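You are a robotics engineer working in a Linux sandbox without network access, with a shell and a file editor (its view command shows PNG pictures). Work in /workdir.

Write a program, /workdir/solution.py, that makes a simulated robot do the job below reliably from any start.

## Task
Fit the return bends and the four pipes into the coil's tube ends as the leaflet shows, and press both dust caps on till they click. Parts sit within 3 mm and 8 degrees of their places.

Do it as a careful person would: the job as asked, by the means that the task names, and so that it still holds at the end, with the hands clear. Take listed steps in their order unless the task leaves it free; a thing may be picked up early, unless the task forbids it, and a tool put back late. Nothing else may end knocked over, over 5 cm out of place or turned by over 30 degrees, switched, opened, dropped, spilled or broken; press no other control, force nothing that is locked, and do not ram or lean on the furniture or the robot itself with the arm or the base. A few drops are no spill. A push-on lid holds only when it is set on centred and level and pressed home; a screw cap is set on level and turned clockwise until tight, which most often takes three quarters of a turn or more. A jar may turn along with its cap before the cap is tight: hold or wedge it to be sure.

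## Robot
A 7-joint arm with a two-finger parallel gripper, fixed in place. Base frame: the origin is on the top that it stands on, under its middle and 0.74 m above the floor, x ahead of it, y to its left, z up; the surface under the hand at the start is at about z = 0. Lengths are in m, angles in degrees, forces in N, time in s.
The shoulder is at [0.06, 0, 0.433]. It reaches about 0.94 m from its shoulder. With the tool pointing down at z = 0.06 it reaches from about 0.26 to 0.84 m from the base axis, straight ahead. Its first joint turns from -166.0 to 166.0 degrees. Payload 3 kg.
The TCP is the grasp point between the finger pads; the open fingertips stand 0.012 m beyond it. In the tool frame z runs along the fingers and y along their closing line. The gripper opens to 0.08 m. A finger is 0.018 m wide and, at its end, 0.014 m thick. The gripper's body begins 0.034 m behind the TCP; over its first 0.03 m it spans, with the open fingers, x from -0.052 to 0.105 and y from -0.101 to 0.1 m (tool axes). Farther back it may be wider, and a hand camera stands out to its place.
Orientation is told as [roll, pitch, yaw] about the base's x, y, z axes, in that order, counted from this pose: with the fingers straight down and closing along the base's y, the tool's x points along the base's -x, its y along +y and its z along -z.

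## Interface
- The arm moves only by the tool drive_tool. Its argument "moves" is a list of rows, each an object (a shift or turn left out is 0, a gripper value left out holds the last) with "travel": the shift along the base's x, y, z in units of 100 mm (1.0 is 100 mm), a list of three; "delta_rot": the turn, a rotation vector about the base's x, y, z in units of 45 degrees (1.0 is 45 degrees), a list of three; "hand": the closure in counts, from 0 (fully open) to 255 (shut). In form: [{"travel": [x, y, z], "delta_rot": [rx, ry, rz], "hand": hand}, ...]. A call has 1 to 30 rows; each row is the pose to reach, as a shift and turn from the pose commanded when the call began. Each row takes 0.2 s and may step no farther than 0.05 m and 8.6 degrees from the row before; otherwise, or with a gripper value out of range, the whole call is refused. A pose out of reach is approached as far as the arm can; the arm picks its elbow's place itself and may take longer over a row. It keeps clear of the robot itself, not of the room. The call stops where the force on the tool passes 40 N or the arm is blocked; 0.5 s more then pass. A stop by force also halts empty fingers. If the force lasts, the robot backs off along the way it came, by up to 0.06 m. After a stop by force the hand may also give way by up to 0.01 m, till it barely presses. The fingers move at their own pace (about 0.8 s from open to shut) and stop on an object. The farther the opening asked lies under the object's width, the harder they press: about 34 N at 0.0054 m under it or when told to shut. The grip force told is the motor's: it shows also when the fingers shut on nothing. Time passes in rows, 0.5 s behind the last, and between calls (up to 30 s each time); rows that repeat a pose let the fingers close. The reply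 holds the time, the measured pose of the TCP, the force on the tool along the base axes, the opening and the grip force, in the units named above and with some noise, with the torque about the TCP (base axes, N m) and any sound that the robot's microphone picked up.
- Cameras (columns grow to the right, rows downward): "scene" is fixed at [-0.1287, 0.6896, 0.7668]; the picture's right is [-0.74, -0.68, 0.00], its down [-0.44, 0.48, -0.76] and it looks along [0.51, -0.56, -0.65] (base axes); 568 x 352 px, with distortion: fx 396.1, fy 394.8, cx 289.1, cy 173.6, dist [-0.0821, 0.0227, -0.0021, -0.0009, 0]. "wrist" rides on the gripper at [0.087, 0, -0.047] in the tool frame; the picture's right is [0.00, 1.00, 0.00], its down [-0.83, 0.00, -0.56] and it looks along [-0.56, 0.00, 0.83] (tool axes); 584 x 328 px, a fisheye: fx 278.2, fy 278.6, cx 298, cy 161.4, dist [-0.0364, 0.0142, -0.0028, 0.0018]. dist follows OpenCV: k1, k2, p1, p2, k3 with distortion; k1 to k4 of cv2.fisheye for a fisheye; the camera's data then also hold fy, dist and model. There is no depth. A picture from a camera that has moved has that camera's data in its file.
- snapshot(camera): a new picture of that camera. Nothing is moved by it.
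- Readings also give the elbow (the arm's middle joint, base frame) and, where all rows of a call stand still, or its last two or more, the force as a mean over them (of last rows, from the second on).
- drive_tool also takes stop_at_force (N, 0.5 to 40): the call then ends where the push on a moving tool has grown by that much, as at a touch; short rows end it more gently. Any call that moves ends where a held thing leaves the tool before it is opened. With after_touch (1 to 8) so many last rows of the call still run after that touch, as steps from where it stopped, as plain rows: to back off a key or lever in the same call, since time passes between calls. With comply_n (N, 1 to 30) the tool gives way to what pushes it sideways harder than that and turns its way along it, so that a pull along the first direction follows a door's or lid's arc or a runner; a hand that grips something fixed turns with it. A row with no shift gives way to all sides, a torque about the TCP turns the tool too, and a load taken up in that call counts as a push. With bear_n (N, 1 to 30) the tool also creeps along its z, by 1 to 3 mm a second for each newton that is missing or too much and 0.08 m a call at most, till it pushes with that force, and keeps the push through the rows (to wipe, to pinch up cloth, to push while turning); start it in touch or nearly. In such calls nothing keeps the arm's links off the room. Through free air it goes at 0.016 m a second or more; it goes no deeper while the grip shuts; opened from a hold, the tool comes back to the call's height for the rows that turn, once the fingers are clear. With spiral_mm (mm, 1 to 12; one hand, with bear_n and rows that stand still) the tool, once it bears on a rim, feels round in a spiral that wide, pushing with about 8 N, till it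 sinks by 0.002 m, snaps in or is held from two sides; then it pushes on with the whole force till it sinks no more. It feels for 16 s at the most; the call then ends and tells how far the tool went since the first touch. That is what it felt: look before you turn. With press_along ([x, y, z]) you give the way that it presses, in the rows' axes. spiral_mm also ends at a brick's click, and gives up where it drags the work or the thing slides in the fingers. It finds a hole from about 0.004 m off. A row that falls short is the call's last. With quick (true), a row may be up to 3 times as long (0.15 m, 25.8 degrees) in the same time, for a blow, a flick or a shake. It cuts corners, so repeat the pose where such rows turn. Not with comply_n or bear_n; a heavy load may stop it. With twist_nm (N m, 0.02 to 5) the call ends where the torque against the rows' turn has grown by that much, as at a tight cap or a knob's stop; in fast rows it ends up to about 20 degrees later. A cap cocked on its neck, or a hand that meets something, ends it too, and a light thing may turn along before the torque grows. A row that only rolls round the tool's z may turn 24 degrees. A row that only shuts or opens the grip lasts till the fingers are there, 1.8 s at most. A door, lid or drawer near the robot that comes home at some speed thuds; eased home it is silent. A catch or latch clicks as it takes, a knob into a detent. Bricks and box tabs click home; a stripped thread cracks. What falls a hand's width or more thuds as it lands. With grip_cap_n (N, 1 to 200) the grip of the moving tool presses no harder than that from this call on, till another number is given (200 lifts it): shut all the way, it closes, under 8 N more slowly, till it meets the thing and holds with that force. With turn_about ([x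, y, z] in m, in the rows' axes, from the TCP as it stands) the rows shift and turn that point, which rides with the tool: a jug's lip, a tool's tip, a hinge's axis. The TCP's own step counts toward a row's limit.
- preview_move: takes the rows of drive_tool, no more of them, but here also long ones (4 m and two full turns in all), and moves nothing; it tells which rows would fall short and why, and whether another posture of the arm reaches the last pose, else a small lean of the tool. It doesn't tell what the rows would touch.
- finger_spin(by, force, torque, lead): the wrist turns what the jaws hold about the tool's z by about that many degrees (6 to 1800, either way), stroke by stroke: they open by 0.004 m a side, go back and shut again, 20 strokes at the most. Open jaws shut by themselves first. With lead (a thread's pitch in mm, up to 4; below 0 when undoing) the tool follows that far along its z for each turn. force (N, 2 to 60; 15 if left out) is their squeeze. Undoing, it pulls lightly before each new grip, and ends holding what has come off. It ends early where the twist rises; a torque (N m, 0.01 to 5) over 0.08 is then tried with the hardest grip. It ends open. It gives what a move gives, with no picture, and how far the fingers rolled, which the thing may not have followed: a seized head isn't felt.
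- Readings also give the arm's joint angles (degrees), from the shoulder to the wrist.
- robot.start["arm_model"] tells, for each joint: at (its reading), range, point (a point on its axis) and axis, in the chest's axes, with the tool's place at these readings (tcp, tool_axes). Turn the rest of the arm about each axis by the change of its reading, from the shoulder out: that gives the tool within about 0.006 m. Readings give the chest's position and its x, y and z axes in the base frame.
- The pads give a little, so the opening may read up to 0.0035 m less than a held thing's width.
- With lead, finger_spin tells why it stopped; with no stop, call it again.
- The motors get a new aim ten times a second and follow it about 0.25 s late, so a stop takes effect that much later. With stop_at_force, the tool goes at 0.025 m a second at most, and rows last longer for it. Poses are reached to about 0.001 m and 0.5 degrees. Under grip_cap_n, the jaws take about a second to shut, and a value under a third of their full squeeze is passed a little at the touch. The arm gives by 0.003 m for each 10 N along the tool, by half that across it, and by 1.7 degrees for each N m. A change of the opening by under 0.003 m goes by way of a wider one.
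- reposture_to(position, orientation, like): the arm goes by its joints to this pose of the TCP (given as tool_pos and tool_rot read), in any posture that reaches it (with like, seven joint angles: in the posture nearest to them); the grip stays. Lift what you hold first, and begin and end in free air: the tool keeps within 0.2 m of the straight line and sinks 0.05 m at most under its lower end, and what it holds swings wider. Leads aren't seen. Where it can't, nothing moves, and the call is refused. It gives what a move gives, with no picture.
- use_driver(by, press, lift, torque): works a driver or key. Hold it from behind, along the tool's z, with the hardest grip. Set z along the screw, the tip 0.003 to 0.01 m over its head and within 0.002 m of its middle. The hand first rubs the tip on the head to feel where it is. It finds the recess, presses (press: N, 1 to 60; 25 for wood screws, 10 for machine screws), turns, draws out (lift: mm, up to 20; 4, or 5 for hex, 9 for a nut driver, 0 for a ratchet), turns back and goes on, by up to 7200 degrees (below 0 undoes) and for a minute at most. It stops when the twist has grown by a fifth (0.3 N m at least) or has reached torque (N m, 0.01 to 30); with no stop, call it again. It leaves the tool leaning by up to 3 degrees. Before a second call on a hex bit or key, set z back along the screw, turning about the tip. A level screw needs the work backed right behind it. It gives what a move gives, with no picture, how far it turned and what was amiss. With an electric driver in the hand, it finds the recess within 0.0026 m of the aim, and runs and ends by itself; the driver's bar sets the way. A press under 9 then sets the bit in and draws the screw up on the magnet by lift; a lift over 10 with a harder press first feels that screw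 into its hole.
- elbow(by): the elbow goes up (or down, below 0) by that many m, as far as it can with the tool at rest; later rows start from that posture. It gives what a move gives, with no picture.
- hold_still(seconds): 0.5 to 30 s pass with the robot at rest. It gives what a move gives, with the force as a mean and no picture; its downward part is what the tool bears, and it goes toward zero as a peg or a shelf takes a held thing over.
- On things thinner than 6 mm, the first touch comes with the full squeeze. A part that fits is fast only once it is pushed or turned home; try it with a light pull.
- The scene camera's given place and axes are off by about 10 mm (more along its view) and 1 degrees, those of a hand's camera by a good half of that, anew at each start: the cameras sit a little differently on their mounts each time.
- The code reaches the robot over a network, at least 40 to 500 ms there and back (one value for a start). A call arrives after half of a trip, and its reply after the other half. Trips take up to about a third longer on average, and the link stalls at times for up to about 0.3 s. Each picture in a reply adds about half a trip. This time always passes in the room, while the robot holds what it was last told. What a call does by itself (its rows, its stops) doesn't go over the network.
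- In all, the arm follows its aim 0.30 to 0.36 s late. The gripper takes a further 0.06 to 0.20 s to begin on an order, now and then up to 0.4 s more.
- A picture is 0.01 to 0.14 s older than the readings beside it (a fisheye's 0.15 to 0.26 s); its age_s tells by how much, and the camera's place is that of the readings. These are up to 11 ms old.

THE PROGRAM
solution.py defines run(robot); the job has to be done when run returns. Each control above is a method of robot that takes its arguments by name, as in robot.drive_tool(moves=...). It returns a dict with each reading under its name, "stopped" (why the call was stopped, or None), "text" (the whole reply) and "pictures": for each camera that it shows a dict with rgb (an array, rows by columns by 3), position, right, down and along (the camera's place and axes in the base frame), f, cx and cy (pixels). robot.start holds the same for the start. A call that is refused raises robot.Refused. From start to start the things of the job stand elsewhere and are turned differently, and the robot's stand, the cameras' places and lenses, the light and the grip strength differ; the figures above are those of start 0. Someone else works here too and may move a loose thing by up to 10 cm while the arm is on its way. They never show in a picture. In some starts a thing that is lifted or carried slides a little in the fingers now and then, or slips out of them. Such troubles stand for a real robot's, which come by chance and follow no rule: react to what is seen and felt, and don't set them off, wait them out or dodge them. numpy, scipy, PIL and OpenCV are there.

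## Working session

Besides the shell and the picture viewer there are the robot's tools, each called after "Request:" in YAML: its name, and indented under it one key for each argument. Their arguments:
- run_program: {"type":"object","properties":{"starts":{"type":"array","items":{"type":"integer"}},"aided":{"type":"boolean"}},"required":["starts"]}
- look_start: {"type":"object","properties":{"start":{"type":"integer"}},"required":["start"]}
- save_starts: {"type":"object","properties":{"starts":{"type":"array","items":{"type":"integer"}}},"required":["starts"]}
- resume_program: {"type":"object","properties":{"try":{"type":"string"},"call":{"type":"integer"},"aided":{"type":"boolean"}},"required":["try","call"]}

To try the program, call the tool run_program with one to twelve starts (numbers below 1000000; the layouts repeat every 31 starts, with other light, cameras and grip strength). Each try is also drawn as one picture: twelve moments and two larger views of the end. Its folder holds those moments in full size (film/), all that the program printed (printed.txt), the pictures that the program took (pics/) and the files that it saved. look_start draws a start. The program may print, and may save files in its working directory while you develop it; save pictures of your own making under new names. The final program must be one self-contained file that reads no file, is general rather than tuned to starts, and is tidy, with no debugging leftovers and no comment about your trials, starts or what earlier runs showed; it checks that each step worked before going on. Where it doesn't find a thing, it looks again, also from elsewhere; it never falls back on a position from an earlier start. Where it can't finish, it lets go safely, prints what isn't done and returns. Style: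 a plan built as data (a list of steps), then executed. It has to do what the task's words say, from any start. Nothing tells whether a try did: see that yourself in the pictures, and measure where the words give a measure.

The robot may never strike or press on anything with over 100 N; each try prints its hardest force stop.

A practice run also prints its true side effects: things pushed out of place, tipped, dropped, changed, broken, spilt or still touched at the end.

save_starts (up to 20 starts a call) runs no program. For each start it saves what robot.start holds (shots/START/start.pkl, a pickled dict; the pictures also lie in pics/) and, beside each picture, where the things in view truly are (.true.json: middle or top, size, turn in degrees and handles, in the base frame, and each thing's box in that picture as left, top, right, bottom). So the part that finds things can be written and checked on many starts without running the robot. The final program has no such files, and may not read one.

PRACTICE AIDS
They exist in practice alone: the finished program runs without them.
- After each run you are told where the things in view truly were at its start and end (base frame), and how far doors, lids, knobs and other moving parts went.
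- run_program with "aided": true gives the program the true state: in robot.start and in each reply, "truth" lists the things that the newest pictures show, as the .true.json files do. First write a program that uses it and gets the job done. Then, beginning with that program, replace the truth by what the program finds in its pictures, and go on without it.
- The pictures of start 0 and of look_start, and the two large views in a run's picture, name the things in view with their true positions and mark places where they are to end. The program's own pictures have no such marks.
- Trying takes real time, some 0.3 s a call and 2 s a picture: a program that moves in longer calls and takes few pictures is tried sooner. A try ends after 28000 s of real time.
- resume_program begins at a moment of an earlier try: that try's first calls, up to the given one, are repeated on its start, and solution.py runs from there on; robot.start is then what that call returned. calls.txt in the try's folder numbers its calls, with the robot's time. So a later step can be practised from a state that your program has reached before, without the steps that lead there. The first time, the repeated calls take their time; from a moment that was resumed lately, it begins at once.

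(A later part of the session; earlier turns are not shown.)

```bash
cd /workdir; ls; wc -l src/*; cat br.sh
```

```text
br.sh
brief.py
build.sh
cal0.pkl
cam.py
caps.pkl
capset.py
capv.py
cv.py
dev.py
dev_c.py
dev_d.py
dev_inj.py
dev_n.py
dev_r.py
dev_survey.py
dev_x.py
dl.py
drag_39.pkl
drag_43.pkl
e1.py
e2.py
e3.py
ed.py
hard.py
hv.py
last.sh
lay.py
m1.py
m2.py
m3.py
m4.py
m5.py
mc.py
mkres.py
mont.py
o1.txt
o2.txt
off.py
offv.py
pics
pv.py
runs
shots
sol.py
solution.py
src
src_019
src_025
src_028
src_030
src_035
src_036
src_040
src_ctx3
start0
t1.py
t2.py
t3.py
t8.py
t9.py
tab.py
v0.py
why.py
wide.py
xlib.py
xlib2.py
xlib3.py
   92 src/a_geom.py
  208 src/b_model.py
  167 src/c_kin.py
  207 src/d_room.py
  397 src/e_vision.py
  127 src/f_arm.py
  198 src/g_look.py
  242 src/h_plan.py
  331 src/i_job.py
 1969 total
W=${W:-150} python3 brief.py $1 | grep -v REFUSED | grep -v 'press True -\?[0-3]\.' | awk '{k=$0; sub(/^c[0-9]+ p[0-9]+ /,"",k); if (/^##/) {delete s; n=0}; if ((s[k]++<2 && n++<'${N:-24}') || /Not done|CRASH/) print}' | awk '/==/ && !/DETOUR/ {h=$0; next} {if (h && !/^##/ && !/DETOUR/) print h; h=""; print}'
```

```bash
cd /workdir; sh br.sh 040_start107 | head -120; echo ------; grep -n -A25 CRASH runs/040_start138/log.txt | head -60
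```

```text
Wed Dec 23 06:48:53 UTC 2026
------
53:2484 c980 p218 !CRASH  2021, in run  1962, in run  1943, in persist  1905, in fit  1887, in fill  2000, in g  1848, in choose  1393, in search  2000, in g  1357, in take_stock  969, in best_views  43, in _amax ValueError: zero-size array to reduction operation maximum which has no identity
54-2484 c980 p218 end cpu 598
```

```bash
cd /workdir; cat runs/040_start107/log.txt | cut -c1-200 | head -100; echo -------; cat runs/040_start138/log.txt | cut -c1-200
```

```text
 250 c68 p20 == bend across the rows 1  [-0.071  0.075  0.027] t12 cost 2.3 3.4 0.2 w12 [-1.  0. 40.] tilt15 DETOUR [-0.22  0.27  0.  ] t0
 295 c90 p21   . drive_tool stopped in row 4: TOUCH; the commanded pose now lies on the row's line, as far along as the tool got []  [-0.2, -0.4, 0.0] 
 318 c102 p24 >> one return bend had to be moved first
 363 c111 p27 == bend across the rows 1  [-0.05  -0.124  0.03 ] t3 cost 11.9 6.3 0.2 w40 [ 0.  3. 43.] tilt14 DETOUR [ 0.15 -0.52  0.  ] t0
 375 c112 p27 !REFUSED reposture_to it found no way there; nothing moved [-24.  27.  62. 165. 137. -24.  72.] [ -7.3   8.4  44.2 160.8  94.6  -0.7  75. ]
 376 c113 p27 !REFUSED reposture_to it found no way there; nothing moved [-24.  27.  62. 165. 137. -24.  72.] [-15.3  17.   53.  163.3 115.5 -11.9  73.9]
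 377 c114 p27 !REFUSED reposture_to it found no way there; nothing moved [-24.  27.  62. 165. 137. -24.  72.] [-20.   21.8  58.3 164.5 125.2 -18.   74.4]
 378 c115 p27 !REFUSED reposture_to it found no way there; nothing moved [-24.  27.  62. 165. 137. -24.  72.] [-22.5  24.1  61.  165.2 130.4 -20.9  73.9]
 379 c117 p27   . preview_move  ["row 1, 2, 3, 4, 5, 6, 7, 8 (row 1: the arm would meet the robot's body; short by 0.013 m and 0.0 degrees; another posture of the arm reaches the last pose)"]  None No
 379 c117 p27 >> the arm would fall short of the return bend
 448 c127 p30 == bend across the rows 1  [-0.05  -0.124  0.03 ] t3 cost 10.9 11.4 0.3 w40 [ 0.  2. 41.] tilt14 DETOUR [ 0.15 -0.52  0.  ] t0
 477 c139 p31   . drive_tool stopped in row 2: the held thing left the tool; the commanded pose is now the measured one []  [-0.6, 0.4, -0.1] [23.4, 36.8, -13.4, 157.6, -115.3, -5.6, -61.3]
 480 c140 p31 >> the return bend slipped out of the fingers
 552 c155 p35 == bend across the rows 1  [-0.219  0.273  0.023] t0 cost 0.5 0.2 0.3 w44 [ 0.  1. 26.] tilt20 
 635 c184 p37 == bend across the rows 2  [0.107 0.181 0.023] t0 cost 0.4 0.3 0.2 w44 [ 0.  1. 26.] tilt10 
 705 c209 p39 == back-row bend 1  [-0.121  0.458  0.023] t0 cost 1.2 0.3 0.2 w44 [ 0.  3. 30.] tilt30 
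 770 c237 p41 == back-row bend 2  [-0.037 -0.401  0.023] t0 cost 1.4 0.5 2.7 w12 [-1.  0. 40.] tilt15 
 798 c248 p42 !REFUSED reposture_to it found no way there; nothing moved [-17. -22.   4. 153. -67.   4. -80.] [ -48.9   17.4   -5.6  167.5  -16.9    9.9 -181.2]
 804 c250 p42 !REFUSED reposture_to it found no way there; nothing moved [ -48.   19.   43.  167. -118.   -2.   22.] [-16.5 -22.4   3.7 152.4 -68.1   3.9 -79.3]
 836 c266 p43 == back-row bend 3  [-0.071  0.208  0.027] t11 cost 1.1 0.3 0.3 w12 [ 0.  0. 40.] tilt0 
 888 c294 p45 == back-row bend 4  [ 0.127 -0.113  0.023] t0 cost 1.0 0.2 0.0 w12 [ 0.  0. 40.] tilt0 
 924 c313 p46   . drive_tool stopped in row 8: TOUCH; the commanded pose now lies on the row's line, as far along as the tool got []  [0.4, -0.9, 0.5] 
 951 c314 p46   . drive_tool stopped in row 4: it sank and bears again, or is held from two sides; the commanded pose is now the measured one []  [-1.9, -0.7, -0.1] [52.9, 24.5, 0.4, 155.1, -16.0, -0.
 951 c314 p46   press True -6.2
 966 c319 p47 == front-row bend 1  [0.139 0.12  0.023] t0 cost 0.6 0.5 2.8 w44 [ 0.  0. 30.] tilt0 
 993 c330 p48 !REFUSED reposture_to it found no way there; nothing moved [  20.  -12.    4.  164.  -66.  -19. -107.] [  37.    31.     4.5  140.3  -15.9    9.  -176.9]
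 998 c332 p48 !REFUSED reposture_to it found no way there; nothing moved [  31.   11.  -21.  165. -143.   -6.  -26.] [  19.2  -12.4    4.5  163.5  -66.3  -19.3 -107.1]
1026 c346 p49 == front-row bend 2  [0.151 0.06  0.023] t0 cost 2.2 2.1 5.2 w12 [-15.   0.  36.] tilt0 
1048 c357 p50 !REFUSED reposture_to it found no way there; nothing moved [ 25.  13.  25. 144. 104. -12.  33.] [ 45.3  28.4  -3.2 145.4  14.3   6.2  98.1]
1087 c372 p51 == front-row bend 3  [ 0.088 -0.178  0.006] t90 cost 15.7 0.5 0.3 w53 [ 5. 10. 21.] tilt79 DETOUR [ 0.17 -0.5   0.01] t90
1142 c402 p53 !posture [-103.   35.   47.  154.    6.   -7.  -17.] [-102.7, 35.2, 49.1, 154.0, 14.5, -7.4, -23.9]
1150 c408 p55 >> one return bend had to be moved first
1185 c408 p55 == front-row bend 3  [ 0.149 -0.522  0.006] t90 cost 7.4 0.6 0.5 w44 [ 0. 10. 22.] tilt50 DETOUR [0.   0.17 0.07] t0
1252 c446 p59 >> one return bend had to be moved first
1253 c446 p59 == front-row bend 3  [0.    0.175 0.084] t2 cost 0.6 0.2 2.2 w44 [ 0.  0. 30.] tilt0 
1350 c499 p69 >> no return bend is to be had
1403 c525 p77 >> no return bend is to be had
1467 c554 p85 >> no return bend is to be had
1527 c581 p93 >> no return bend is to be had
1588 c606 p101 >> no return bend is to be had
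1646 c631 p109 >> no return bend is to be had
1705 c660 p117 >> no return bend is to be had
1756 c686 p125 >> no return bend is to be had
1805 c716 p133 >> no return bend is to be had
1855 c743 p141 >> no return bend is to be had
1905 c771 p149 >> no return bend is to be had
1955 c799 p157 >> no return bend is to be had
2006 c825 p165 >> no return bend is to be had
2062 c854 p173 >> no return bend is to be had
2114 c882 p181 >> no return bend is to be had
2166 c908 p189 >> no return bend is to be had
2218 c935 p197 >> no return bend is to be had
2275 c963 p205 >> no return bend is to be had
2327 c990 p213 >> no return bend is to be had
2379 c1020 p221 >> no return bend is to be had
2379 c1020 p221 >> Not done (no return bend is to be had): fit the front-row bend 4; fit the right outlet pipe; fit the left outlet pipe; fit the right inlet pipe; fit the left inlet pipe; check the b
2380 c1021 p221 end cpu 608
-------
 321 c70 p20 == bend across the rows 1  [-0.071  0.075  0.027] t12 cost 2.2 3.3 0.1 w12 [-1.  0. 40.] tilt15 DETOUR [-0.21  0.27  0.  ] t0
 383 c91 p21   . drive_tool stopped in row 4: TOUCH; the commanded pose now lies on the row's line, as far along as the tool got []  [0.2, 0.3, 0.8] 
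 409 c103 p24 >> one return bend had to be moved first
 501 c112 p27 == bend across the rows 1  [-0.049 -0.124  0.029] t1 cost 12.1 7.4 0.5 w40 [ 0.  1. 42.] tilt14 DETOUR [ 0.14 -0.51  0.  ] t0
 545 c122 p28   . drive_tool stopped in row 2: the held thing left the tool; the commanded pose is now the measured one []  [0.9, 0.3, -0.1] [28.2, 34.5, 14.3, 157.5, 124.9, -3.6, 91.5]
 548 c123 p28 >> the return bend slipped out of the fingers
 624 c145 p34 == bend across the rows 1  [-0.21   0.274  0.023] t0 cost 0.5 0.3 0.4 w44 [ 0.  1. 26.] tilt20 
 710 c174 p36 == bend across the rows 2  [0.107 0.181 0.023] t0 cost 0.4 0.3 0.2 w44 [ 0.  1. 26.] tilt10 
 781 c200 p38 == back-row bend 1  [-0.121  0.458  0.023] t0 cost 1.2 0.3 0.2 w44 [-0. -3. 30.] tilt30 
 849 c225 p40 == back-row bend 2  [-0.038 -0.4    0.023] t0 cost 1.4 0.5 2.7 w12 [-1.  0. 40.] tilt15 
 879 c235 p41 !REFUSED reposture_to it found no way there; nothing moved [ -48.   19.   43.  167. -118.   -2.   22.] [ -31.7  -24.4   -0.5  151.5  -44.2    7.  -129.8]
 884 c236 p41 !REFUSED reposture_to it found no way there; nothing moved [ -48.   19.   43.  167. -118.   -2.   22.] [-37.   -2.8  18.6 159.2 -80.1   2.5 -55.2]
 917 c251 p42 == back-row bend 3  [-0.071  0.208  0.027] t9 cost 1.1 0.3 0.3 w12 [ 0.  0. 40.] tilt0 
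 974 c273 p44 == back-row bend 4  [ 0.127 -0.114  0.023] t0 cost 1.0 0.3 0.0 w12 [ 0.  0. 40.] tilt0 
1032 c295 p46 == front-row bend 1  [0.138 0.12  0.023] t0 cost 0.6 0.5 2.8 w44 [ 0.  0. 30.] tilt0 
1059 c304 p47 !REFUSED reposture_to it found no way there; nothing moved [  26.  -20.   13.  135. -141.  -12.  -25.] [  37.2   31.3    4.   140.2  -15.5    8.7 -177.1]
1063 c305 p47 !REFUSED reposture_to it found no way there; nothing moved [  26.  -20.   13.  135. -141.  -12.  -25.] [ 32.5   5.4   7.5 137.6 -79.8  -1.4 -99.4]
1069 c307 p47 !REFUSED reposture_to it found no way there; nothing moved [  32.   11.  -21.  165. -143.   -6.  -26.] [  24.9  -20.5   12.7  136.2 -135.6  -12.1  -30.9]
1097 c319 p48 == front-row bend 2  [0.15  0.06  0.023] t0 cost 2.2 1.2 5.5 w12 [15.  0. 36.] tilt0 
1117 c328 p49 !REFUSED reposture_to it found no way there; nothing moved [ 23.  11.  29. 152. 104. -12.  33.] [ 45.2  28.3  -3.  145.5  14.1   6.4  97.9]
1181 c344 p50 == front-row bend 3  [ 0.088 -0.178  0.006] t90 cost 14.3 2.4 0.4 w44 [ 7.  8. 22.] tilt90 DETOUR [ 0.14 -0.49  0.01] t90
1192 c345 p50 !posture [   6.   21.   -0.  166.   -1.   -6. -186.] [7.1, 20.9, -5.6, 165.1, -19.0, -6.3, -172.6]
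1193 c346 p50 !posture [   6.   26.   -0.  166.   -1.  -11. -187.] [9.3, 26.1, -8.4, 165.2, -18.8, -11.7, -173.0]
1199 c352 p51   . drive_tool stopped in row 1: the held thing left the tool; the commanded pose is now the measured one []  [-0.2, -0.3, 0.0] [12.6, 44.0, -10.0, 159.8, -17.0, -24.4, -172.3]
1202 c354 p51 >> the fingers did not get hold of the return bend
1246 c367 p54 == front-row bend 3  [ 0.074 -0.144  0.006] t90 cost 15.3 1.2 0.9 w52 [-0. 10. 14.] tilt103 DETOUR [ 0.15 -0.5   0.01] t90
1292 c388 p55   . drive_tool stopped in row 3: TOUCH; the commanded pose now lies on the row's line, as far along as the tool got []  [-0.3, -0.5, 0.7] 
1315 c402 p58 >> one return bend had to be moved first
1346 c402 p58 == front-row bend 3  [ 0.138 -0.512  0.006] t90 cost 7.4 0.6 0.5 w44 [ 0. 10. 22.] tilt50 DETOUR [-0.    0.17  0.07] t0
1412 c438 p62 >> one return bend had to be moved first
1413 c438 p62 == front-row bend 3  [-0.     0.175  0.084] t0 cost 0.6 0.1 2.2 w44 [ 0.  0. 30.] tilt0 
1504 c490 p72 >> no return bend is to be had
1561 c515 p80 >> no return bend is to be had
1622 c540 p88 >> no return bend is to be had
1681 c565 p96 >> no return bend is to be had
1738 c591 p104 >> no return bend is to be had
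1792 c617 p112 >> no return bend is to be had
1841 c642 p120 >> no return bend is to be had
1895 c668 p128 >> no return bend is to be had
1947 c694 p136 >> no return bend is to be had
1989 c712 p141 !posture [ 36.  36.  48. 127.  27. -15. 101.] [35.3, 37.0, 50.5, 125.9, 35.0, -14.8, 92.3]
1998 c722 p144 >> no return bend is to be had
2046 c747 p152 >> no return bend is to be had
2099 c776 p160 >> no return bend is to be had
2151 c804 p168 >> no return bend is to be had
2207 c832 p176 >> no return bend is to be had
2259 c858 p184 >> no return bend is to be had
2317 c886 p192 >> no return bend is to be had
2378 c914 p200 stock missing ['return bend']
2400 c932 p205 >> no return bend is to be had
2411 c939 p207 stock missing ['return bend']
2484 c980 p218 >> no return bend is to be had
2484 c980 p218 !CRASH  2021, in run  1962, in run  1943, in persist  1905, in fit  1887, in fill  2000, in g  1848, in choose  1393, in search  2000, in g  1357, in take_stock  969, in best_views  43,
2484 c980 p218 end cpu 598
```

```bash
cd /workdir; cat src/h_plan.py src/i_job.py
```

```text
# ---------------------------------------------------------------- choosing grasps

SPARES = np.array([0.018, 0.012, 0.007, 0.004])  # by how much the fingers open beyond a part's width
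RESTING_AREA = ((-0.22, -0.52, -1), (0.2, 0.52, 1))  # in the bench frame
HEMMED_IN, DOUBTFUL = 7.0, 13.0  # the costs from which a pick counts as hard, and as likely to fail
SHOVE, SHOVE_COST = 0.04, 25.0
TOUCHES = grasps((0, 0, 0), range(0, 360, 10), range(-48, 49, 12), [0.012], 0.0, across=0.009)
SPARE_TUBES = [bend_place("spare", (FRONT, column), (BACK, column)).pose for _, column in ENDS]


@dataclass(eq=False)
class Stop:
    """A pose in which the tool takes or leaves a part, reached in straight lines from a posture in free air."""
    tool: np.ndarray
    spot: np.ndarray  # the pose there of the part that it holds, if any
    gap: float
    cost: float
    plumb: bool = False  # the last stretch has to be vertical
    hover: np.ndarray = None

    @property
    def lead(self):
        """From where, counted from the tool's pose, the last stretch begins."""
        return LEAD * (Z if self.plumb else unit(tool_pose(self.hover)[0, :3, 3] - self.tool[:3, 3]))


@dataclass(eq=False)
class Transfer:
    grasp: Grasp = None
    stops: tuple = ()
    surcharge: float = np.inf
    goal: np.ndarray = None

    @property
    def cost(self):
        return self.surcharge + sum(stop.cost for stop in self.stops)


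class Planner:
    """Finds ways to handle one part while the others stay where they are."""

    def __init__(self, bench, kind, others, near, failures, rng):
        self.room, self.kind, self.stops = Room(bench, others), kind, {}
        self.near, self.failures, self.rng = near, failures, rng

    def stop(self, spot, grasp, width, plumb, slack=0.0):
        """The stop for a grasp of the part at a spot. The fingers may be held up short of it by the slack."""
        tool = spot @ grasp.tool
        key = (*np.round(tool[:3].ravel(), 4), width, plumb, slack)
        if key not in self.stops:
            spares = SPARES[SPARES <= min(grasp.spare, WIDEST + 1e-6 - width)]
            costs = self.room.body_cost(tool[None]) if tool[2, 2] < -0.15 and abs(tool[2, 1]) < 0.5 else [np.inf]
            if np.isfinite(costs[0]):
                costs = (costs + self.room.finger_cost(shifted(tool, slack * Z), width + spares, [width])
                         + shortfall(spares, 0.004, 0.018))
            self.stops[key] = Stop(tool, spot, width + spares[np.argmin(costs)], min(costs), plumb)
        return self.stops[key]

    def picks(self, start):
        upright = start[2, 2] > 0.9
        in_hole = upright and (self.kind in (OUTLET, INLET) or start[2, 3] > 0.05)
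        for grasp in self.kind.grasps:
            for twist in [0, *either_way(20, 35, 48)] if grasp.aligns and upright and not in_hole else [0]:
                width = grasp.width + PITCH * abs(np.sin(np.radians(twist)))
                stop = self.stop(start @ pose(axes=turn(Z, twist)) if twist else start, grasp, width, in_hole)
                if np.isfinite(stop.cost):
                    yield Transfer(grasp, (stop,), grasp.cost + abs(twist) / 12)

    def tight_picks(self, start):
        """Picks for a hemmed-in part: each grasp is worked, by small random changes, into the room that there is.

        It may lean, move to the pads' corners and come askew to the part."""
        pool = [grasp for grasp in self.kind.grasps if (start @ grasp.tool)[2, 2] < -0.5]
        pool = pool * (400 // max(len(pool), 1))
        contacts = np.array([grasp.tool @ pose(grasp.contact) for grasp in pool])
        widths, base = np.array([(grasp.width, grasp.cost) for grasp in pool]).T
        askew = np.array([(0.35, 0.8) if grasp.aligns else (0.25, 0.25) for grasp in pool])

        def varied(k, x):
            lean, across, depth, roll, twist, spare = x.T
            none = np.zeros(len(x))
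            pads = pose(np.c_[0.0065 * across, none, -0.007 - 0.0035 * depth])
            leaning = nudged(contacts[k], np.c_[none, none, none, none, 0.25 * lean, none])
            tools = start @ nudged(leaning, np.c_[none, none, none, askew[k, 0] * roll, none, askew[k, 1] * twist])
            costs = base[k] + 1 + across ** 2 + (depth + 1) ** 2 / 2 + 2 * roll ** 2 + 2 * twist ** 2
            return leaning @ pads, tools @ pads, np.minimum(widths[k] + 0.017 + 0.013 * spare, WIDEST), costs

        def contact(k, tools, gaps):
            """The play between the open fingers and the part, and how poorly the pads will bite."""
            balls, radii = apply(inv(tools) @ start, self.kind.balls[:, :3]), self.kind.balls[:, 3]
            span, slope = bite(balls, radii)
            balls[..., 1] = np.abs(balls[..., 1]) - gaps[:, None] / 2
            play = (box_distance(balls, (-0.009, 0, -0.04), (0.009, 0.014, 0.012)) - radii).min(1)
            return play, np.maximum(2 * slope, (widths[k] - span) / 0.005)

        def trouble(k, x):
            _, tools, gaps, costs = varied(k, x)
            play, poor = contact(k, tools, gaps)
            crowding = (self.room.crowding(apply(tools, BODY), (0, 3, 3, 5, 8))
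                        + self.room.crowding(apply(tools, finger_points(gaps)), (0, 1, 1, 2, 3))
                        + self.room.crowding(apply(tools, finger_points(widths[k])), (0, 0, 1)))
            return costs + crowding + 10 * np.clip(1 - play / 0.0035, 0, 9) ** 2 + 6 * np.minimum(poor, 2) ** 3

        k, x = np.arange(len(pool)), self.rng.uniform(-0.7, 0.7, (len(pool), 6))
        least = trouble(k, x)
        for step in np.geomspace(0.6, 0.08, 90):
            changed = np.clip(x + self.rng.normal(0, step, x.shape), -1, 1)
            found = trouble(k, changed)
            x, least = np.where((found < least)[:, None], changed, x), np.minimum(found, least)
            keep = np.argsort(least)[:max(int(0.96 * len(k)), 60)]
            k, x, least = k[keep], x[keep], least[keep]
        holds, tools, gaps, costs = varied(k, x)
        play, poor = contact(k, tools, gaps)
        tightness = (self.room.body_cost(tools) + self.room.finger_cost(tools, gaps, widths[k])
                     + shortfall(play, 0.0015, 0.005) + 3 * shortfall(-poor, -1.1, -0.4))
        for n in np.flatnonzero(np.isfinite(tightness)):
            stop = Stop(tools[n], start, gaps[n], tightness[n])
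            yield Transfer(replace(pool[k[n]], tool=holds[n], inserts=False), (stop,), costs[n])

    def any_picks(self, start):
        picks = list(self.picks(start))
        for limit in (HEMMED_IN, 15, 25, 25):
            if self.cheapest(picks).cost > limit:
                picks += self.tight_picks(start)
        return picks

    def puts(self, pick, goal):
        """A pick's continuations to a goal. A part that is to lie may be let go leaning."""
        grasp, lying = pick.grasp, goal[2, 2] < 0.9
        for yaw in range(0, 360, self.kind.symmetry):
            level = goal @ pose(axes=turn(Z, yaw))
            for lean in (0, -25, 25) if lying else (0,):
                spot = pose(level[:3, 3], turn(goal[:3, 0], lean) @ level[:3, :3]) if lean else level
                if lying:
                    lowest = min(apply(spot, self.kind.pieces)[..., 2].min(),
                                 apply(spot @ grasp.tool, finger_points(grasp.width))[:, 2].min() - 0.002)
                    spot = shifted(spot, (self.room.bench.frame[2, 3] - lowest) * Z)
                stop = self.stop(spot, grasp, grasp.width, True, slack=0.0 if pick.stops else 0.002)
                if np.isfinite(stop.cost):
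                    turned = sum(apart(first.tool, stop.tool)[1] for first in pick.stops)
                    yield Transfer(grasp, (*pick.stops, stop), pick.surcharge + turned / 400 + abs(lean) / 15, goal)

    def work_out(self, stop):
        """Finds the line and the posture by which the arm best gets to a stop."""
        held = None if stop.spot is None else Part(self.kind, inv(stop.tool) @ stop.spot)
        load, least = load_points(stop.gap, held), np.inf
        for tried, (tightness, way) in enumerate(self.room.ways_out(stop.tool, load, stop.plumb)):
            strain, hover = self.room.approach(stop.tool, way, self.near)
            if strain + tightness < least:
                least, stop.hover = strain + tightness, hover
            if least < 1 + tried:
                break
        stop.cost += least + 4 * sum(np.less(apart(stop.tool, tool), (0.012, 14)).all() for tool in self.failures)

    def cheapest(self, transfers):
        """The best of the transfers; the arm's postures are worked out only for those that can still win."""
        best = Transfer()
        for transfer in sorted(transfers, key=lambda transfer: transfer.cost):
            for stop in transfer.stops:
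                if stop.hover is None and transfer.cost + 0.3 < best.cost:
                    self.work_out(stop)
            if transfer.cost < best.cost and all(stop.hover is not None for stop in transfer.stops):
                best = transfer
        return best

    def transfer(self, picks, goal):
        """The best way from one of the picks to a goal."""
        on_bench = goal[2, 3] < 0.05
        return self.cheapest(put for pick in picks if pick.grasp.inserts or on_bench for put in self.puts(pick, goal))

    def cramp(self, spots):
        """How hemmed in and how awkward to reach each of the spots on the bench is."""
        around = spots[:, None] + np.concatenate([ring(mm, 0) for mm in (0, 10, 20, 30, 40, 55, 70, 90, 110, 130)])
        rise = np.clip(self.room.height(around) - 0.002, 0, 0.03)
        crowding = (rise / (length(around - spots[:, None]) + 0.005) ** 2).mean(1)
        return 3 * crowding + 20 * (length((spots - SHOULDER)[:, :2]) - 0.48) ** 2

    def free_spot(self, near):
        spots = self.room.bench.bare[::23]
        spots = spots[box_distance(self.room.bench.local(spots), *RESTING_AREA) == 0]
        return spots[np.argmin(self.cramp(spots) + 0.5 * length(spots - near))]

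    def touches(self, start, count=20000):
        """Stops with the shut fingertips close beside a part or on top of it, each with the way that it presses."""
        spine, radii = apply(start, self.kind.balls[:, :3]), self.kind.balls[:, 3]
        spots = self.rng.choice(spine, count) + self.rng.uniform(-1, 1, (count, 3)) * (0.022, 0.022, 0.004)
        tools = pose(spots) @ self.rng.choice([touch.tool for touch in TOUCHES], count)
        balls = apply(inv(tools), spine)
        offsets = balls - np.clip(balls, (-0.009, -0.014, -0.04), (0.009, 0.014, 0.012))
        play = length(offsets) - radii
        normals = dot(tools[:, :3, :3], unit(offsets[np.arange(count), play.argmin(1)])[:, None])
        close = np.abs(play.min(1) - 0.0025 + 0.004 * normals[:, 2] ** 4) < 0.0008
        tools, normals, shut = tools[close], normals[close], np.zeros(close.sum())
        costs = self.room.body_cost(tools) + self.room.finger_cost(tools, shut, shut) + angle(tools[:, :3, 2], -Z) / 30
        reached = np.any([joint_room(postures(tools, shut + swing)) > 5 for swing in (-60, 0, 60, 180)], (0, 2))
        return [(Stop(tools[n], None, 0.0, costs[n]), normals[n]) for n in np.flatnonzero(reached & np.isfinite(costs))]

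    def shove(self, start):
        """The best way to push a part towards the open with the fingertips. Its goal is a pose of the tool."""
        spine, shares, touches = apply(start, self.kind.balls[:, :3]), np.linspace(0, 1, 12), self.touches(start)
        middle, play = spine.mean(0), min(self.room.clearance(spine[None])[0][0], 0.003)
        ways = turn(Z, np.arange(0, 360, 7.5)) @ X
        ways = [way for way in ways[np.argsort(self.cramp(middle + SHOVE * ways))[:30]]
                if self.room.clearance(spine + np.outer(shares, SHOVE * way)[:, None])[0].min() >= play]
        for least, way in product((0.55, 0.17), ways):
            aside, options = np.cross(way, Z), []
            for stop, normal in touches:
                purchase = normal @ (way - 0.2 * Z) - 0.3 * abs(normal @ aside)
                cost = 8 * (1 - purchase) + 200 * abs((stop.tool[:3, 3] - middle) @ aside)
                if purchase > least:
                    options.append(Transfer(None, (stop,), cost, shifted(stop.tool, SHOVE * way)))
            for _ in range(8):
                best = self.cheapest(options)
                for stop in best.stops:
                    path = [between(best.goal, end, shares) for end in (stop.tool, tool_pose(stop.hover)[0])]
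                    if self.room.hand_gap(np.concatenate(path), finger_points(0.0)).min() >= 0.001:
                        return replace(best, surcharge=SHOVE_COST)
                    options.remove(best)
        return Transfer()

    def detour(self, picks, near, goal):
        """The best way from one of the picks to a resting place from which the part can get on to its goal."""
        frame, symmetry = self.room.bench.frame, self.kind.symmetry
        spot = pose(self.free_spot(near), frame[:3, :3])
        standing = [spot @ pose(axes=turn(Z, yaw)) for yaw in range(0, symmetry, 45)]
        standing += [frame @ shifted(T, 0.005 * Z) for T in SPARE_TUBES if self.kind is BEND
                     and self.room.height(apply(frame @ T, BEND.balls[:, :3])).max() < RIM_Z + 0.002]
        onward = [(T, min(self.transfer(self.picks(T), goal).cost, 25) + 20 * T[2, 3]) for T in standing]

        def best_by(picks, rests):
            options = [(self.transfer(picks, T), cost) for T, cost in rests]
            return min((replace(first, surcharge=first.surcharge + cost) for first, cost in options),
                       key=lambda transfer: transfer.cost, default=Transfer())

        best, lying = best_by(picks, onward), []
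        for yaw in range(0, 360, 45) if picks and best.cost > 15 else ():
            T = spot @ pose(axes=turn(Z, yaw)) @ self.kind.rests[1]
            again = list(self.picks(T))
            lying.append((T, 3 + min(self.transfer(again, goal).cost, best_by(again, onward).cost, 50)))
        return min(best, best_by(picks, lying), key=lambda transfer: transfer.cost)


# ---------------------------------------------------------------- doing the job

SQUEEZE = 0.007  # how far under a part's width the fingers are told to shut
LEAD_IN = 0.018  # the last stretch of a part's way down
IN_TUBE = np.array([0.0002, 0.0002, 0.002, 2, 2, 0.5])
ON_PIPE = np.array([0.001, 0.001, 0.0005, 1, 1, 0.5])


class Handler(Scout):
    """Takes parts and puts them down."""

    def __init__(self, robot):
        super().__init__(robot)
        self.grasp = None
        self.failures = []  # tool poses that have not worked

    def planner(self, kind, others):
        return Planner(self.bench, kind, others, self.arm.q, self.failures, self.rng)

    def hover_over(self, stop):
        """Goes to where the way to a stop begins. Tells whether the arm can follow that way."""
        if self.travel(stop.hover) and self.arm.reaches(shifted(stop.tool, stop.lead), stop.tool):
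            return True
        self.failures.append(stop.tool)
        return False

    def close_in(self, part, stop):
        """Goes over a part and has a last look at it. Gives the move by which the stop has to be corrected."""
        if not self.hover_over(stop):
            raise Setback(f"the arm would fall short of the {part.kind.name}")
        self.arm.grip(stop.gap)
        seen, match = refine(part, [self.look(settled=True)], self.others(part), RESTING)
        if match < 0.45 or length(apply(seen, part.kind.middle) - part.middle) > 0.004:
            self.parts.remove(part)
            raise Setback(f"the {part.kind.name} is not where it was", part.middle)
        if part.kind is not BEND and part.pose[2, 2] ** 2 > 0.5:
            seen = pose(seen[:3, 3], part.pose[:3, :3])
        correction, part.pose = seen @ inv(part.pose), seen
        return correction

    def take(self, part, transfer):
        """Grasps a part and lifts it into free air."""
        arm, pick, grasp = self.arm, transfer.stops[0], transfer.grasp
        tool = self.close_in(part, pick) @ pick.tool
        way_out = shifted(tool, pick.lead), arm.tool
        arrived = arm.ease_to(tool, pick.lead)
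        entry = arm.aim
        if arrived:
            arm.grip(grasp.width - SQUEEZE if grasp.inserts else 0)
        slack = 0.0035 if grasp.inserts else 0.01
        if not arrived or arm.gap < grasp.width / 2 or abs(arm.gap - grasp.width + 0.001) > slack:
            self.failures.append(pick.tool)
            arm.grip(pick.gap, entry)
            arm.withdraw(*way_out[not arrived:])
            raise Setback(f"the fingers did not get hold of the {part.kind.name}", part.middle)
        self.parts.remove(part)
        offset = apply(inv(arm.tool), tool[:3, 3]) * (1, 0, 1)
        self.held, self.grasp = Part(part.kind, shifted(inv(grasp.tool), offset)), grasp
        arm.withdraw(*way_out)
        self.check_hold()

    def shove(self, part, transfer):
        """Pushes a part along with the shut fingertips and sees where that has left it."""
        arm, touch = self.arm, transfer.stops[0]
        correction = self.close_in(part, replace(touch, gap=0.06))
        tool, hover = shifted(touch.tool, (correction @ touch.tool - touch.tool)[:3, 3] * (1, 1, 0)), arm.tool
        arm.grip(0)
        arm.ease_to(tool, touch.lead)
        if apart(arm.tool, tool)[0] < 0.004:
            arm.line(transfer.goal @ inv(touch.tool) @ arm.aim, step=0.0014, stop_at_force=8)
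        arm.withdraw(hover)
        self.failures.append(touch.tool)
        self.parts.remove(part)
        self.search(transfer.goal[:3, 3], 0.07)

    def hold(self):
        """The part in the fingers, as a pick that has been made."""
        return [Transfer(replace(self.grasp, tool=inv(self.held.pose)), surcharge=0)]

    def carry(self, goal):
        """Brings the held part over a goal. Gives the stop at which it is to be let go."""
        for _ in range(4):
            for stop in self.planner(self.held.kind, self.parts).transfer(self.hold(), goal).stops:
                if self.hover_over(stop):
                    return stop
        raise Setback(f"the {self.held.kind.name} cannot be put there as it is held")

    def push_in(self, stop):
        """Pushes the held bend or pipe into its tubes. Tells whether it went in."""
        arm = self.arm
        arm.lower(LEAD_IN, 10)
        if 0.003 < arm.above(stop.tool) < LEAD_IN:
            # A bend held by its width may swivel when its feet are dragged, so a fresh grasp is tried first.
            missed_before = any(apart(stop.tool, other)[0] < 0.02 for other in self.failures)
            if self.grasp.width < PITCH or missed_before:
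                arm.feel_in(10)
        return arm.above(stop.tool) < 0.007

    def press_on(self, stop):
        """Sets the held cap on its pipe, lets it settle level there and presses it down. Tells whether it clicked."""
        arm, set_on = self.arm, shifted(self.arm.aim, (0.002 - LEAD_IN) * Z)
        arm.sounds.clear()
        arm.line(set_on, step=0.002, rest=1, stop_at_force=8)
        if arm.above(stop.tool) > 0.008:
            arm.feel_in(10)
        for force in (10, 15, 20):
            if arm.clicked or arm.above(stop.tool) > 0.008:
                break
            arm.grip(max(stop.gap, arm.gap + 0.004))
            arm.line(set_on, stop_at_force=8)
            arm.grip(self.grasp.width - SQUEEZE)
            arm.lower(0.002, force)
        return arm.clicked

    def put(self, goal):
        """Lowers the held part till it bears at a goal, lets go and withdraws."""
        arm, stop = self.arm, self.carry(goal)
        hover = arm.tool
        down = arm.ease_to(shifted(stop.tool, LEAD_IN * Z), (LEAD - LEAD_IN) * Z)
        if goal[2, 3] > 0.05:
            down = down and (self.press_on if self.held.kind is CAP else self.push_in)(stop)
        else:
            arm.lower(LEAD_IN if down else 0, 4)
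            down = True
        if down and arm.holding:
            arm.line(arm.tool)
            arm.grip(max(stop.gap, arm.gap + 0.004))
            self.parts.append(Part(self.held.kind, stop.spot))
            self.held = None
        arm.withdraw(shifted(arm.aim, max(stop.tool[2, 3] + LEAD - arm.aim[2, 3], 0) * Z), hover)
        if not self.held:
            return self.parts[-1]
        self.check_hold()
        self.failures.append(stop.tool)
        raise Setback(f"the {self.held.kind.name} does not go down all the way", stop.spot[:3, 3], 0.06)

    def put_aside(self, rest):
        """Puts the held part on a resting place and sees how it has come to rest."""
        part = self.put(rest)
        self.parts.remove(part)
        self.search(part.middle, 0.05)

    def let_go(self):
        """Lets go of anything held once it is borne from below, and takes the hand clear."""
        arm = self.arm
        if self.held:
            planner = self.planner(self.held.kind, self.parts)
            q = planner.room.viewpoints([planner.free_spot(arm.tool[:3, 3])], 0.2, self.load(), self.rng)
            if len(q):
                self.travel(q[np.argmin(tool_pose(q)[:, 2, 2])])
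            arm.line(shifted(arm.tool, -arm.tool[2, 3] * Z), step=0.005, stop_at_force=3)
            arm.grip(arm.gap + 0.008)
            self.held = None
        arm.line(shifted(arm.tool, max(0.25 - arm.tool[2, 3], 0) * Z), stop_at_force=15)


class Fitter(Handler):
    """Gets the parts into their places."""

    def __init__(self, robot):
        super().__init__(robot)
        self.plights = {}

    def occupant(self, place):
        return next((part for part in self.parts if part.place is place), None)

    def next_goal(self, kind):
        return next(self.goal(place) for place in PLACES if place.kind is kind and not self.occupant(place))

    def plight(self, part):
        """How hard the part would be to pick up if it were left till the last of its kind."""
        if part not in self.plights:
            last = max(k for k, place in enumerate(PLACES) if place.kind is part.kind)
            others = [Part(place.kind, self.goal(place)) for place in PLACES[:last]]
            others += [other for other in self.parts if KINDS.index(other.kind) > KINDS.index(part.kind)]
            planner = self.planner(part.kind, others)
            self.plights[part] = min(planner.cheapest(planner.picks(part.pose)).cost, 15)
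        return self.plights[part]

    def way_aside(self, part):
        """How to get a part to a resting place or into the open, or first the loose part that is in the way of that."""
        def detour(part, absent=()):
            planner = self.planner(part.kind, [other for other in self.others(part) if other not in absent])
            picks = planner.any_picks(part.pose)
            transfer = planner.detour(picks, part.middle, self.next_goal(part.kind))
            doubtful = not transfer.stops or planner.cheapest(picks).cost > (DOUBTFUL if part.pose[2, 2] < 0.9 else 30)
            shove = planner.shove(part.pose) if doubtful and not part.in_stand else Transfer()
            return shove if shove.stops and (shove.stops[0].cost < 12 or not transfer.stops) else transfer

        transfer = detour(part)
        near = [other for other in self.loose() if other is not part and length(other.middle - part.middle) < 0.15
                and not (other.in_stand and transfer.cost < 35)]
        if near and (not transfer.grasp or transfer.stops[0].cost > 3):
            ideal = detour(part, near)
            if ideal.cost + 3 < transfer.cost:
                hand = apply(ideal.stops[0].tool, np.r_[BODY, finger_points(ideal.stops[0].gap)])
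                obstacle = min(near, key=lambda other: length(hand[:, None] - other.spine).min())
                clearing = detour(obstacle)
                if clearing.stops:
                    return obstacle, clearing
        return part, transfer

    def choose(self, place):
        """The loose part to handle next for a place, how, and whether that fits it."""
        for part in sorted(self.loose(), key=self.plight):
            if self.plight(part) > HEMMED_IN and not part.in_stand:
                self.plights[part] = HEMMED_IN
                self.search(part.middle, 0.04)
                first, transfer = self.way_aside(part) if part in self.parts else (part, Transfer())
                if transfer.stops and transfer.stops[0].cost < 12:
                    del self.plights[part]
                    return first, transfer, False
        options = []
        for part in self.loose():
            if part.kind is place.kind:
                planner = self.planner(part.kind, self.others(part))
                options.append((part, planner.transfer(planner.picks(part.pose), self.goal(place)), True))
        for part, _, _ in sorted(options, key=lambda option: -option[0].pose[2, 2]):
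            if min(transfer.cost - 25 * (not final) for _, transfer, final in options) > 12 and not part.in_stand:
                first, transfer = self.way_aside(part)
                options.append((first, replace(transfer, surcharge=transfer.surcharge + 1), False))
        options = [option for option in options if option[1].stops]
        if not options:
            self.survey()
            raise Setback(f"no {place.kind.name} is to be had")
        return min(options, key=lambda option: option[1].cost - 1.2 * min(self.plight(option[0]), HEMMED_IN))

    def seated(self, part, views):
        """Measures a fitted part. Tells whether it sits in its place. A capped pipe is measured by its cap."""
        caps = [cap for cap in self.others(part) if cap.place in self.capped]
        if any(length((cap.middle - part.middle)[:2]) < PITCH / 2 for cap in caps):
            return True
        give = ON_PIPE if part.kind is CAP else IN_TUBE
        seen, match = refine(part, best_views(views, part.spine), self.others(part), give, part.pose)
        seen = shifted(seen, max(self.goal(part.place)[2, 3] - seen[2, 3], 0) * Z)
        if match > 0.4 and self.sits_in(Part(part.kind, seen), part.place):
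            part.pose = seen
        return part.pose is seen

    def confirm(self, part, views):
        """Makes sure that a fitted part sits in its place, looking closer in case of doubt."""
        if not self.seated(part, views) and not self.seated(part, self.tour(part.spine, 0.17, 3)):
            self.parts.remove(part)
            raise Setback(f"the {part.place.name} does not sit right", part.middle, 0.06)

    def fill(self, place):
        part, transfer, final = self.choose(place)
        if not transfer.grasp:
            self.shove(part, transfer)
            raise Setback(f"one {part.kind.name} had to be pushed into the open")
        self.take(part, transfer)
        if not final:
            self.put_aside(transfer.goal)
            raise Setback(f"one {part.kind.name} had to be moved first")
        part = self.put(transfer.goal)
        part.place = place
        if place.kind is CAP:
            self.capped.append(place)
        self.confirm(part, [self.look()])

    def fit(self, last):
        """Fills a place, and first any earlier one that has been found wanting."""
        for place in PLACES[:PLACES.index(last) + 1]:
            if not self.occupant(place):
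                self.fill(place)

    def inspect(self, places):
        """Looks at the filled places from several sides."""
        self.fit(places[-1])
        views = []
        for side in (-1, 1):
            parts = [self.occupant(place) for place in places if side * place.pose[1, 3] > 0]
            views += self.tour(np.concatenate([part.spine for part in parts]), 0.2, 3)
        for place in places:
            self.confirm(self.occupant(place), views)

    def free_hand(self):
        if self.held:
            kind = self.held.kind
            rest = self.planner(kind, self.parts).detour(self.hold(), self.arm.tool[:3, 3], self.next_goal(kind)).goal
            if rest is None:
                self.let_go()
                raise Setback(f"the {kind.name} could not be taken to a resting place", self.arm.tool[:3, 3])
            self.put_aside(rest)

    def recover(self, setback):
        """Frees the hand and has a look round after a setback."""
        self.free_hand()
        if setback.around is not None:
            self.arm.grip(0.06)
            self.search(setback.around, setback.radius)
            for part in list(self.parts):
                if part.place and length((part.middle - setback.around)[:2]) < 0.04:
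                    self.confirm(part, self.views[-3:])

    def persist(self, action, *arguments):
        """Tries a step again after each setback, for a while."""
        setback = None
        for _ in range(20):
            try:
                if setback:
                    self.recover(setback)
                return action(self, *arguments)
            except Setback as latest:
                print(latest)
                setback = latest
        raise setback


PLAN = ([("find the coil", Fitter.find_coil), ("measure the coil", Fitter.measure_coil),
         ("find the parts", Fitter.survey)]
        + [(f"fit the {place.name}", Fitter.fit, place) for place in TUBE_PLACES]
        + [("check the bends and the pipes", Fitter.inspect, TUBE_PLACES)]
        + [(f"press on the {place.name}", Fitter.fit, place) for place in CAP_PLACES]
        + [("check the piped coil", Fitter.inspect, PLACES)])


def run(robot):
    fitter, left = Fitter(robot), list(PLAN)
    try:
        while left:
            fitter.persist(*left[0][1:])
            left.pop(0)
    except (Setback, robot.Refused) as reason:
        print(f"Not done ({reason}):", "; ".join(step[0] for step in left))
    else:
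        print("All the parts are in their places, and both caps have clicked.")
    with suppress(Setback, robot.Refused):
        fitter.let_go()
```

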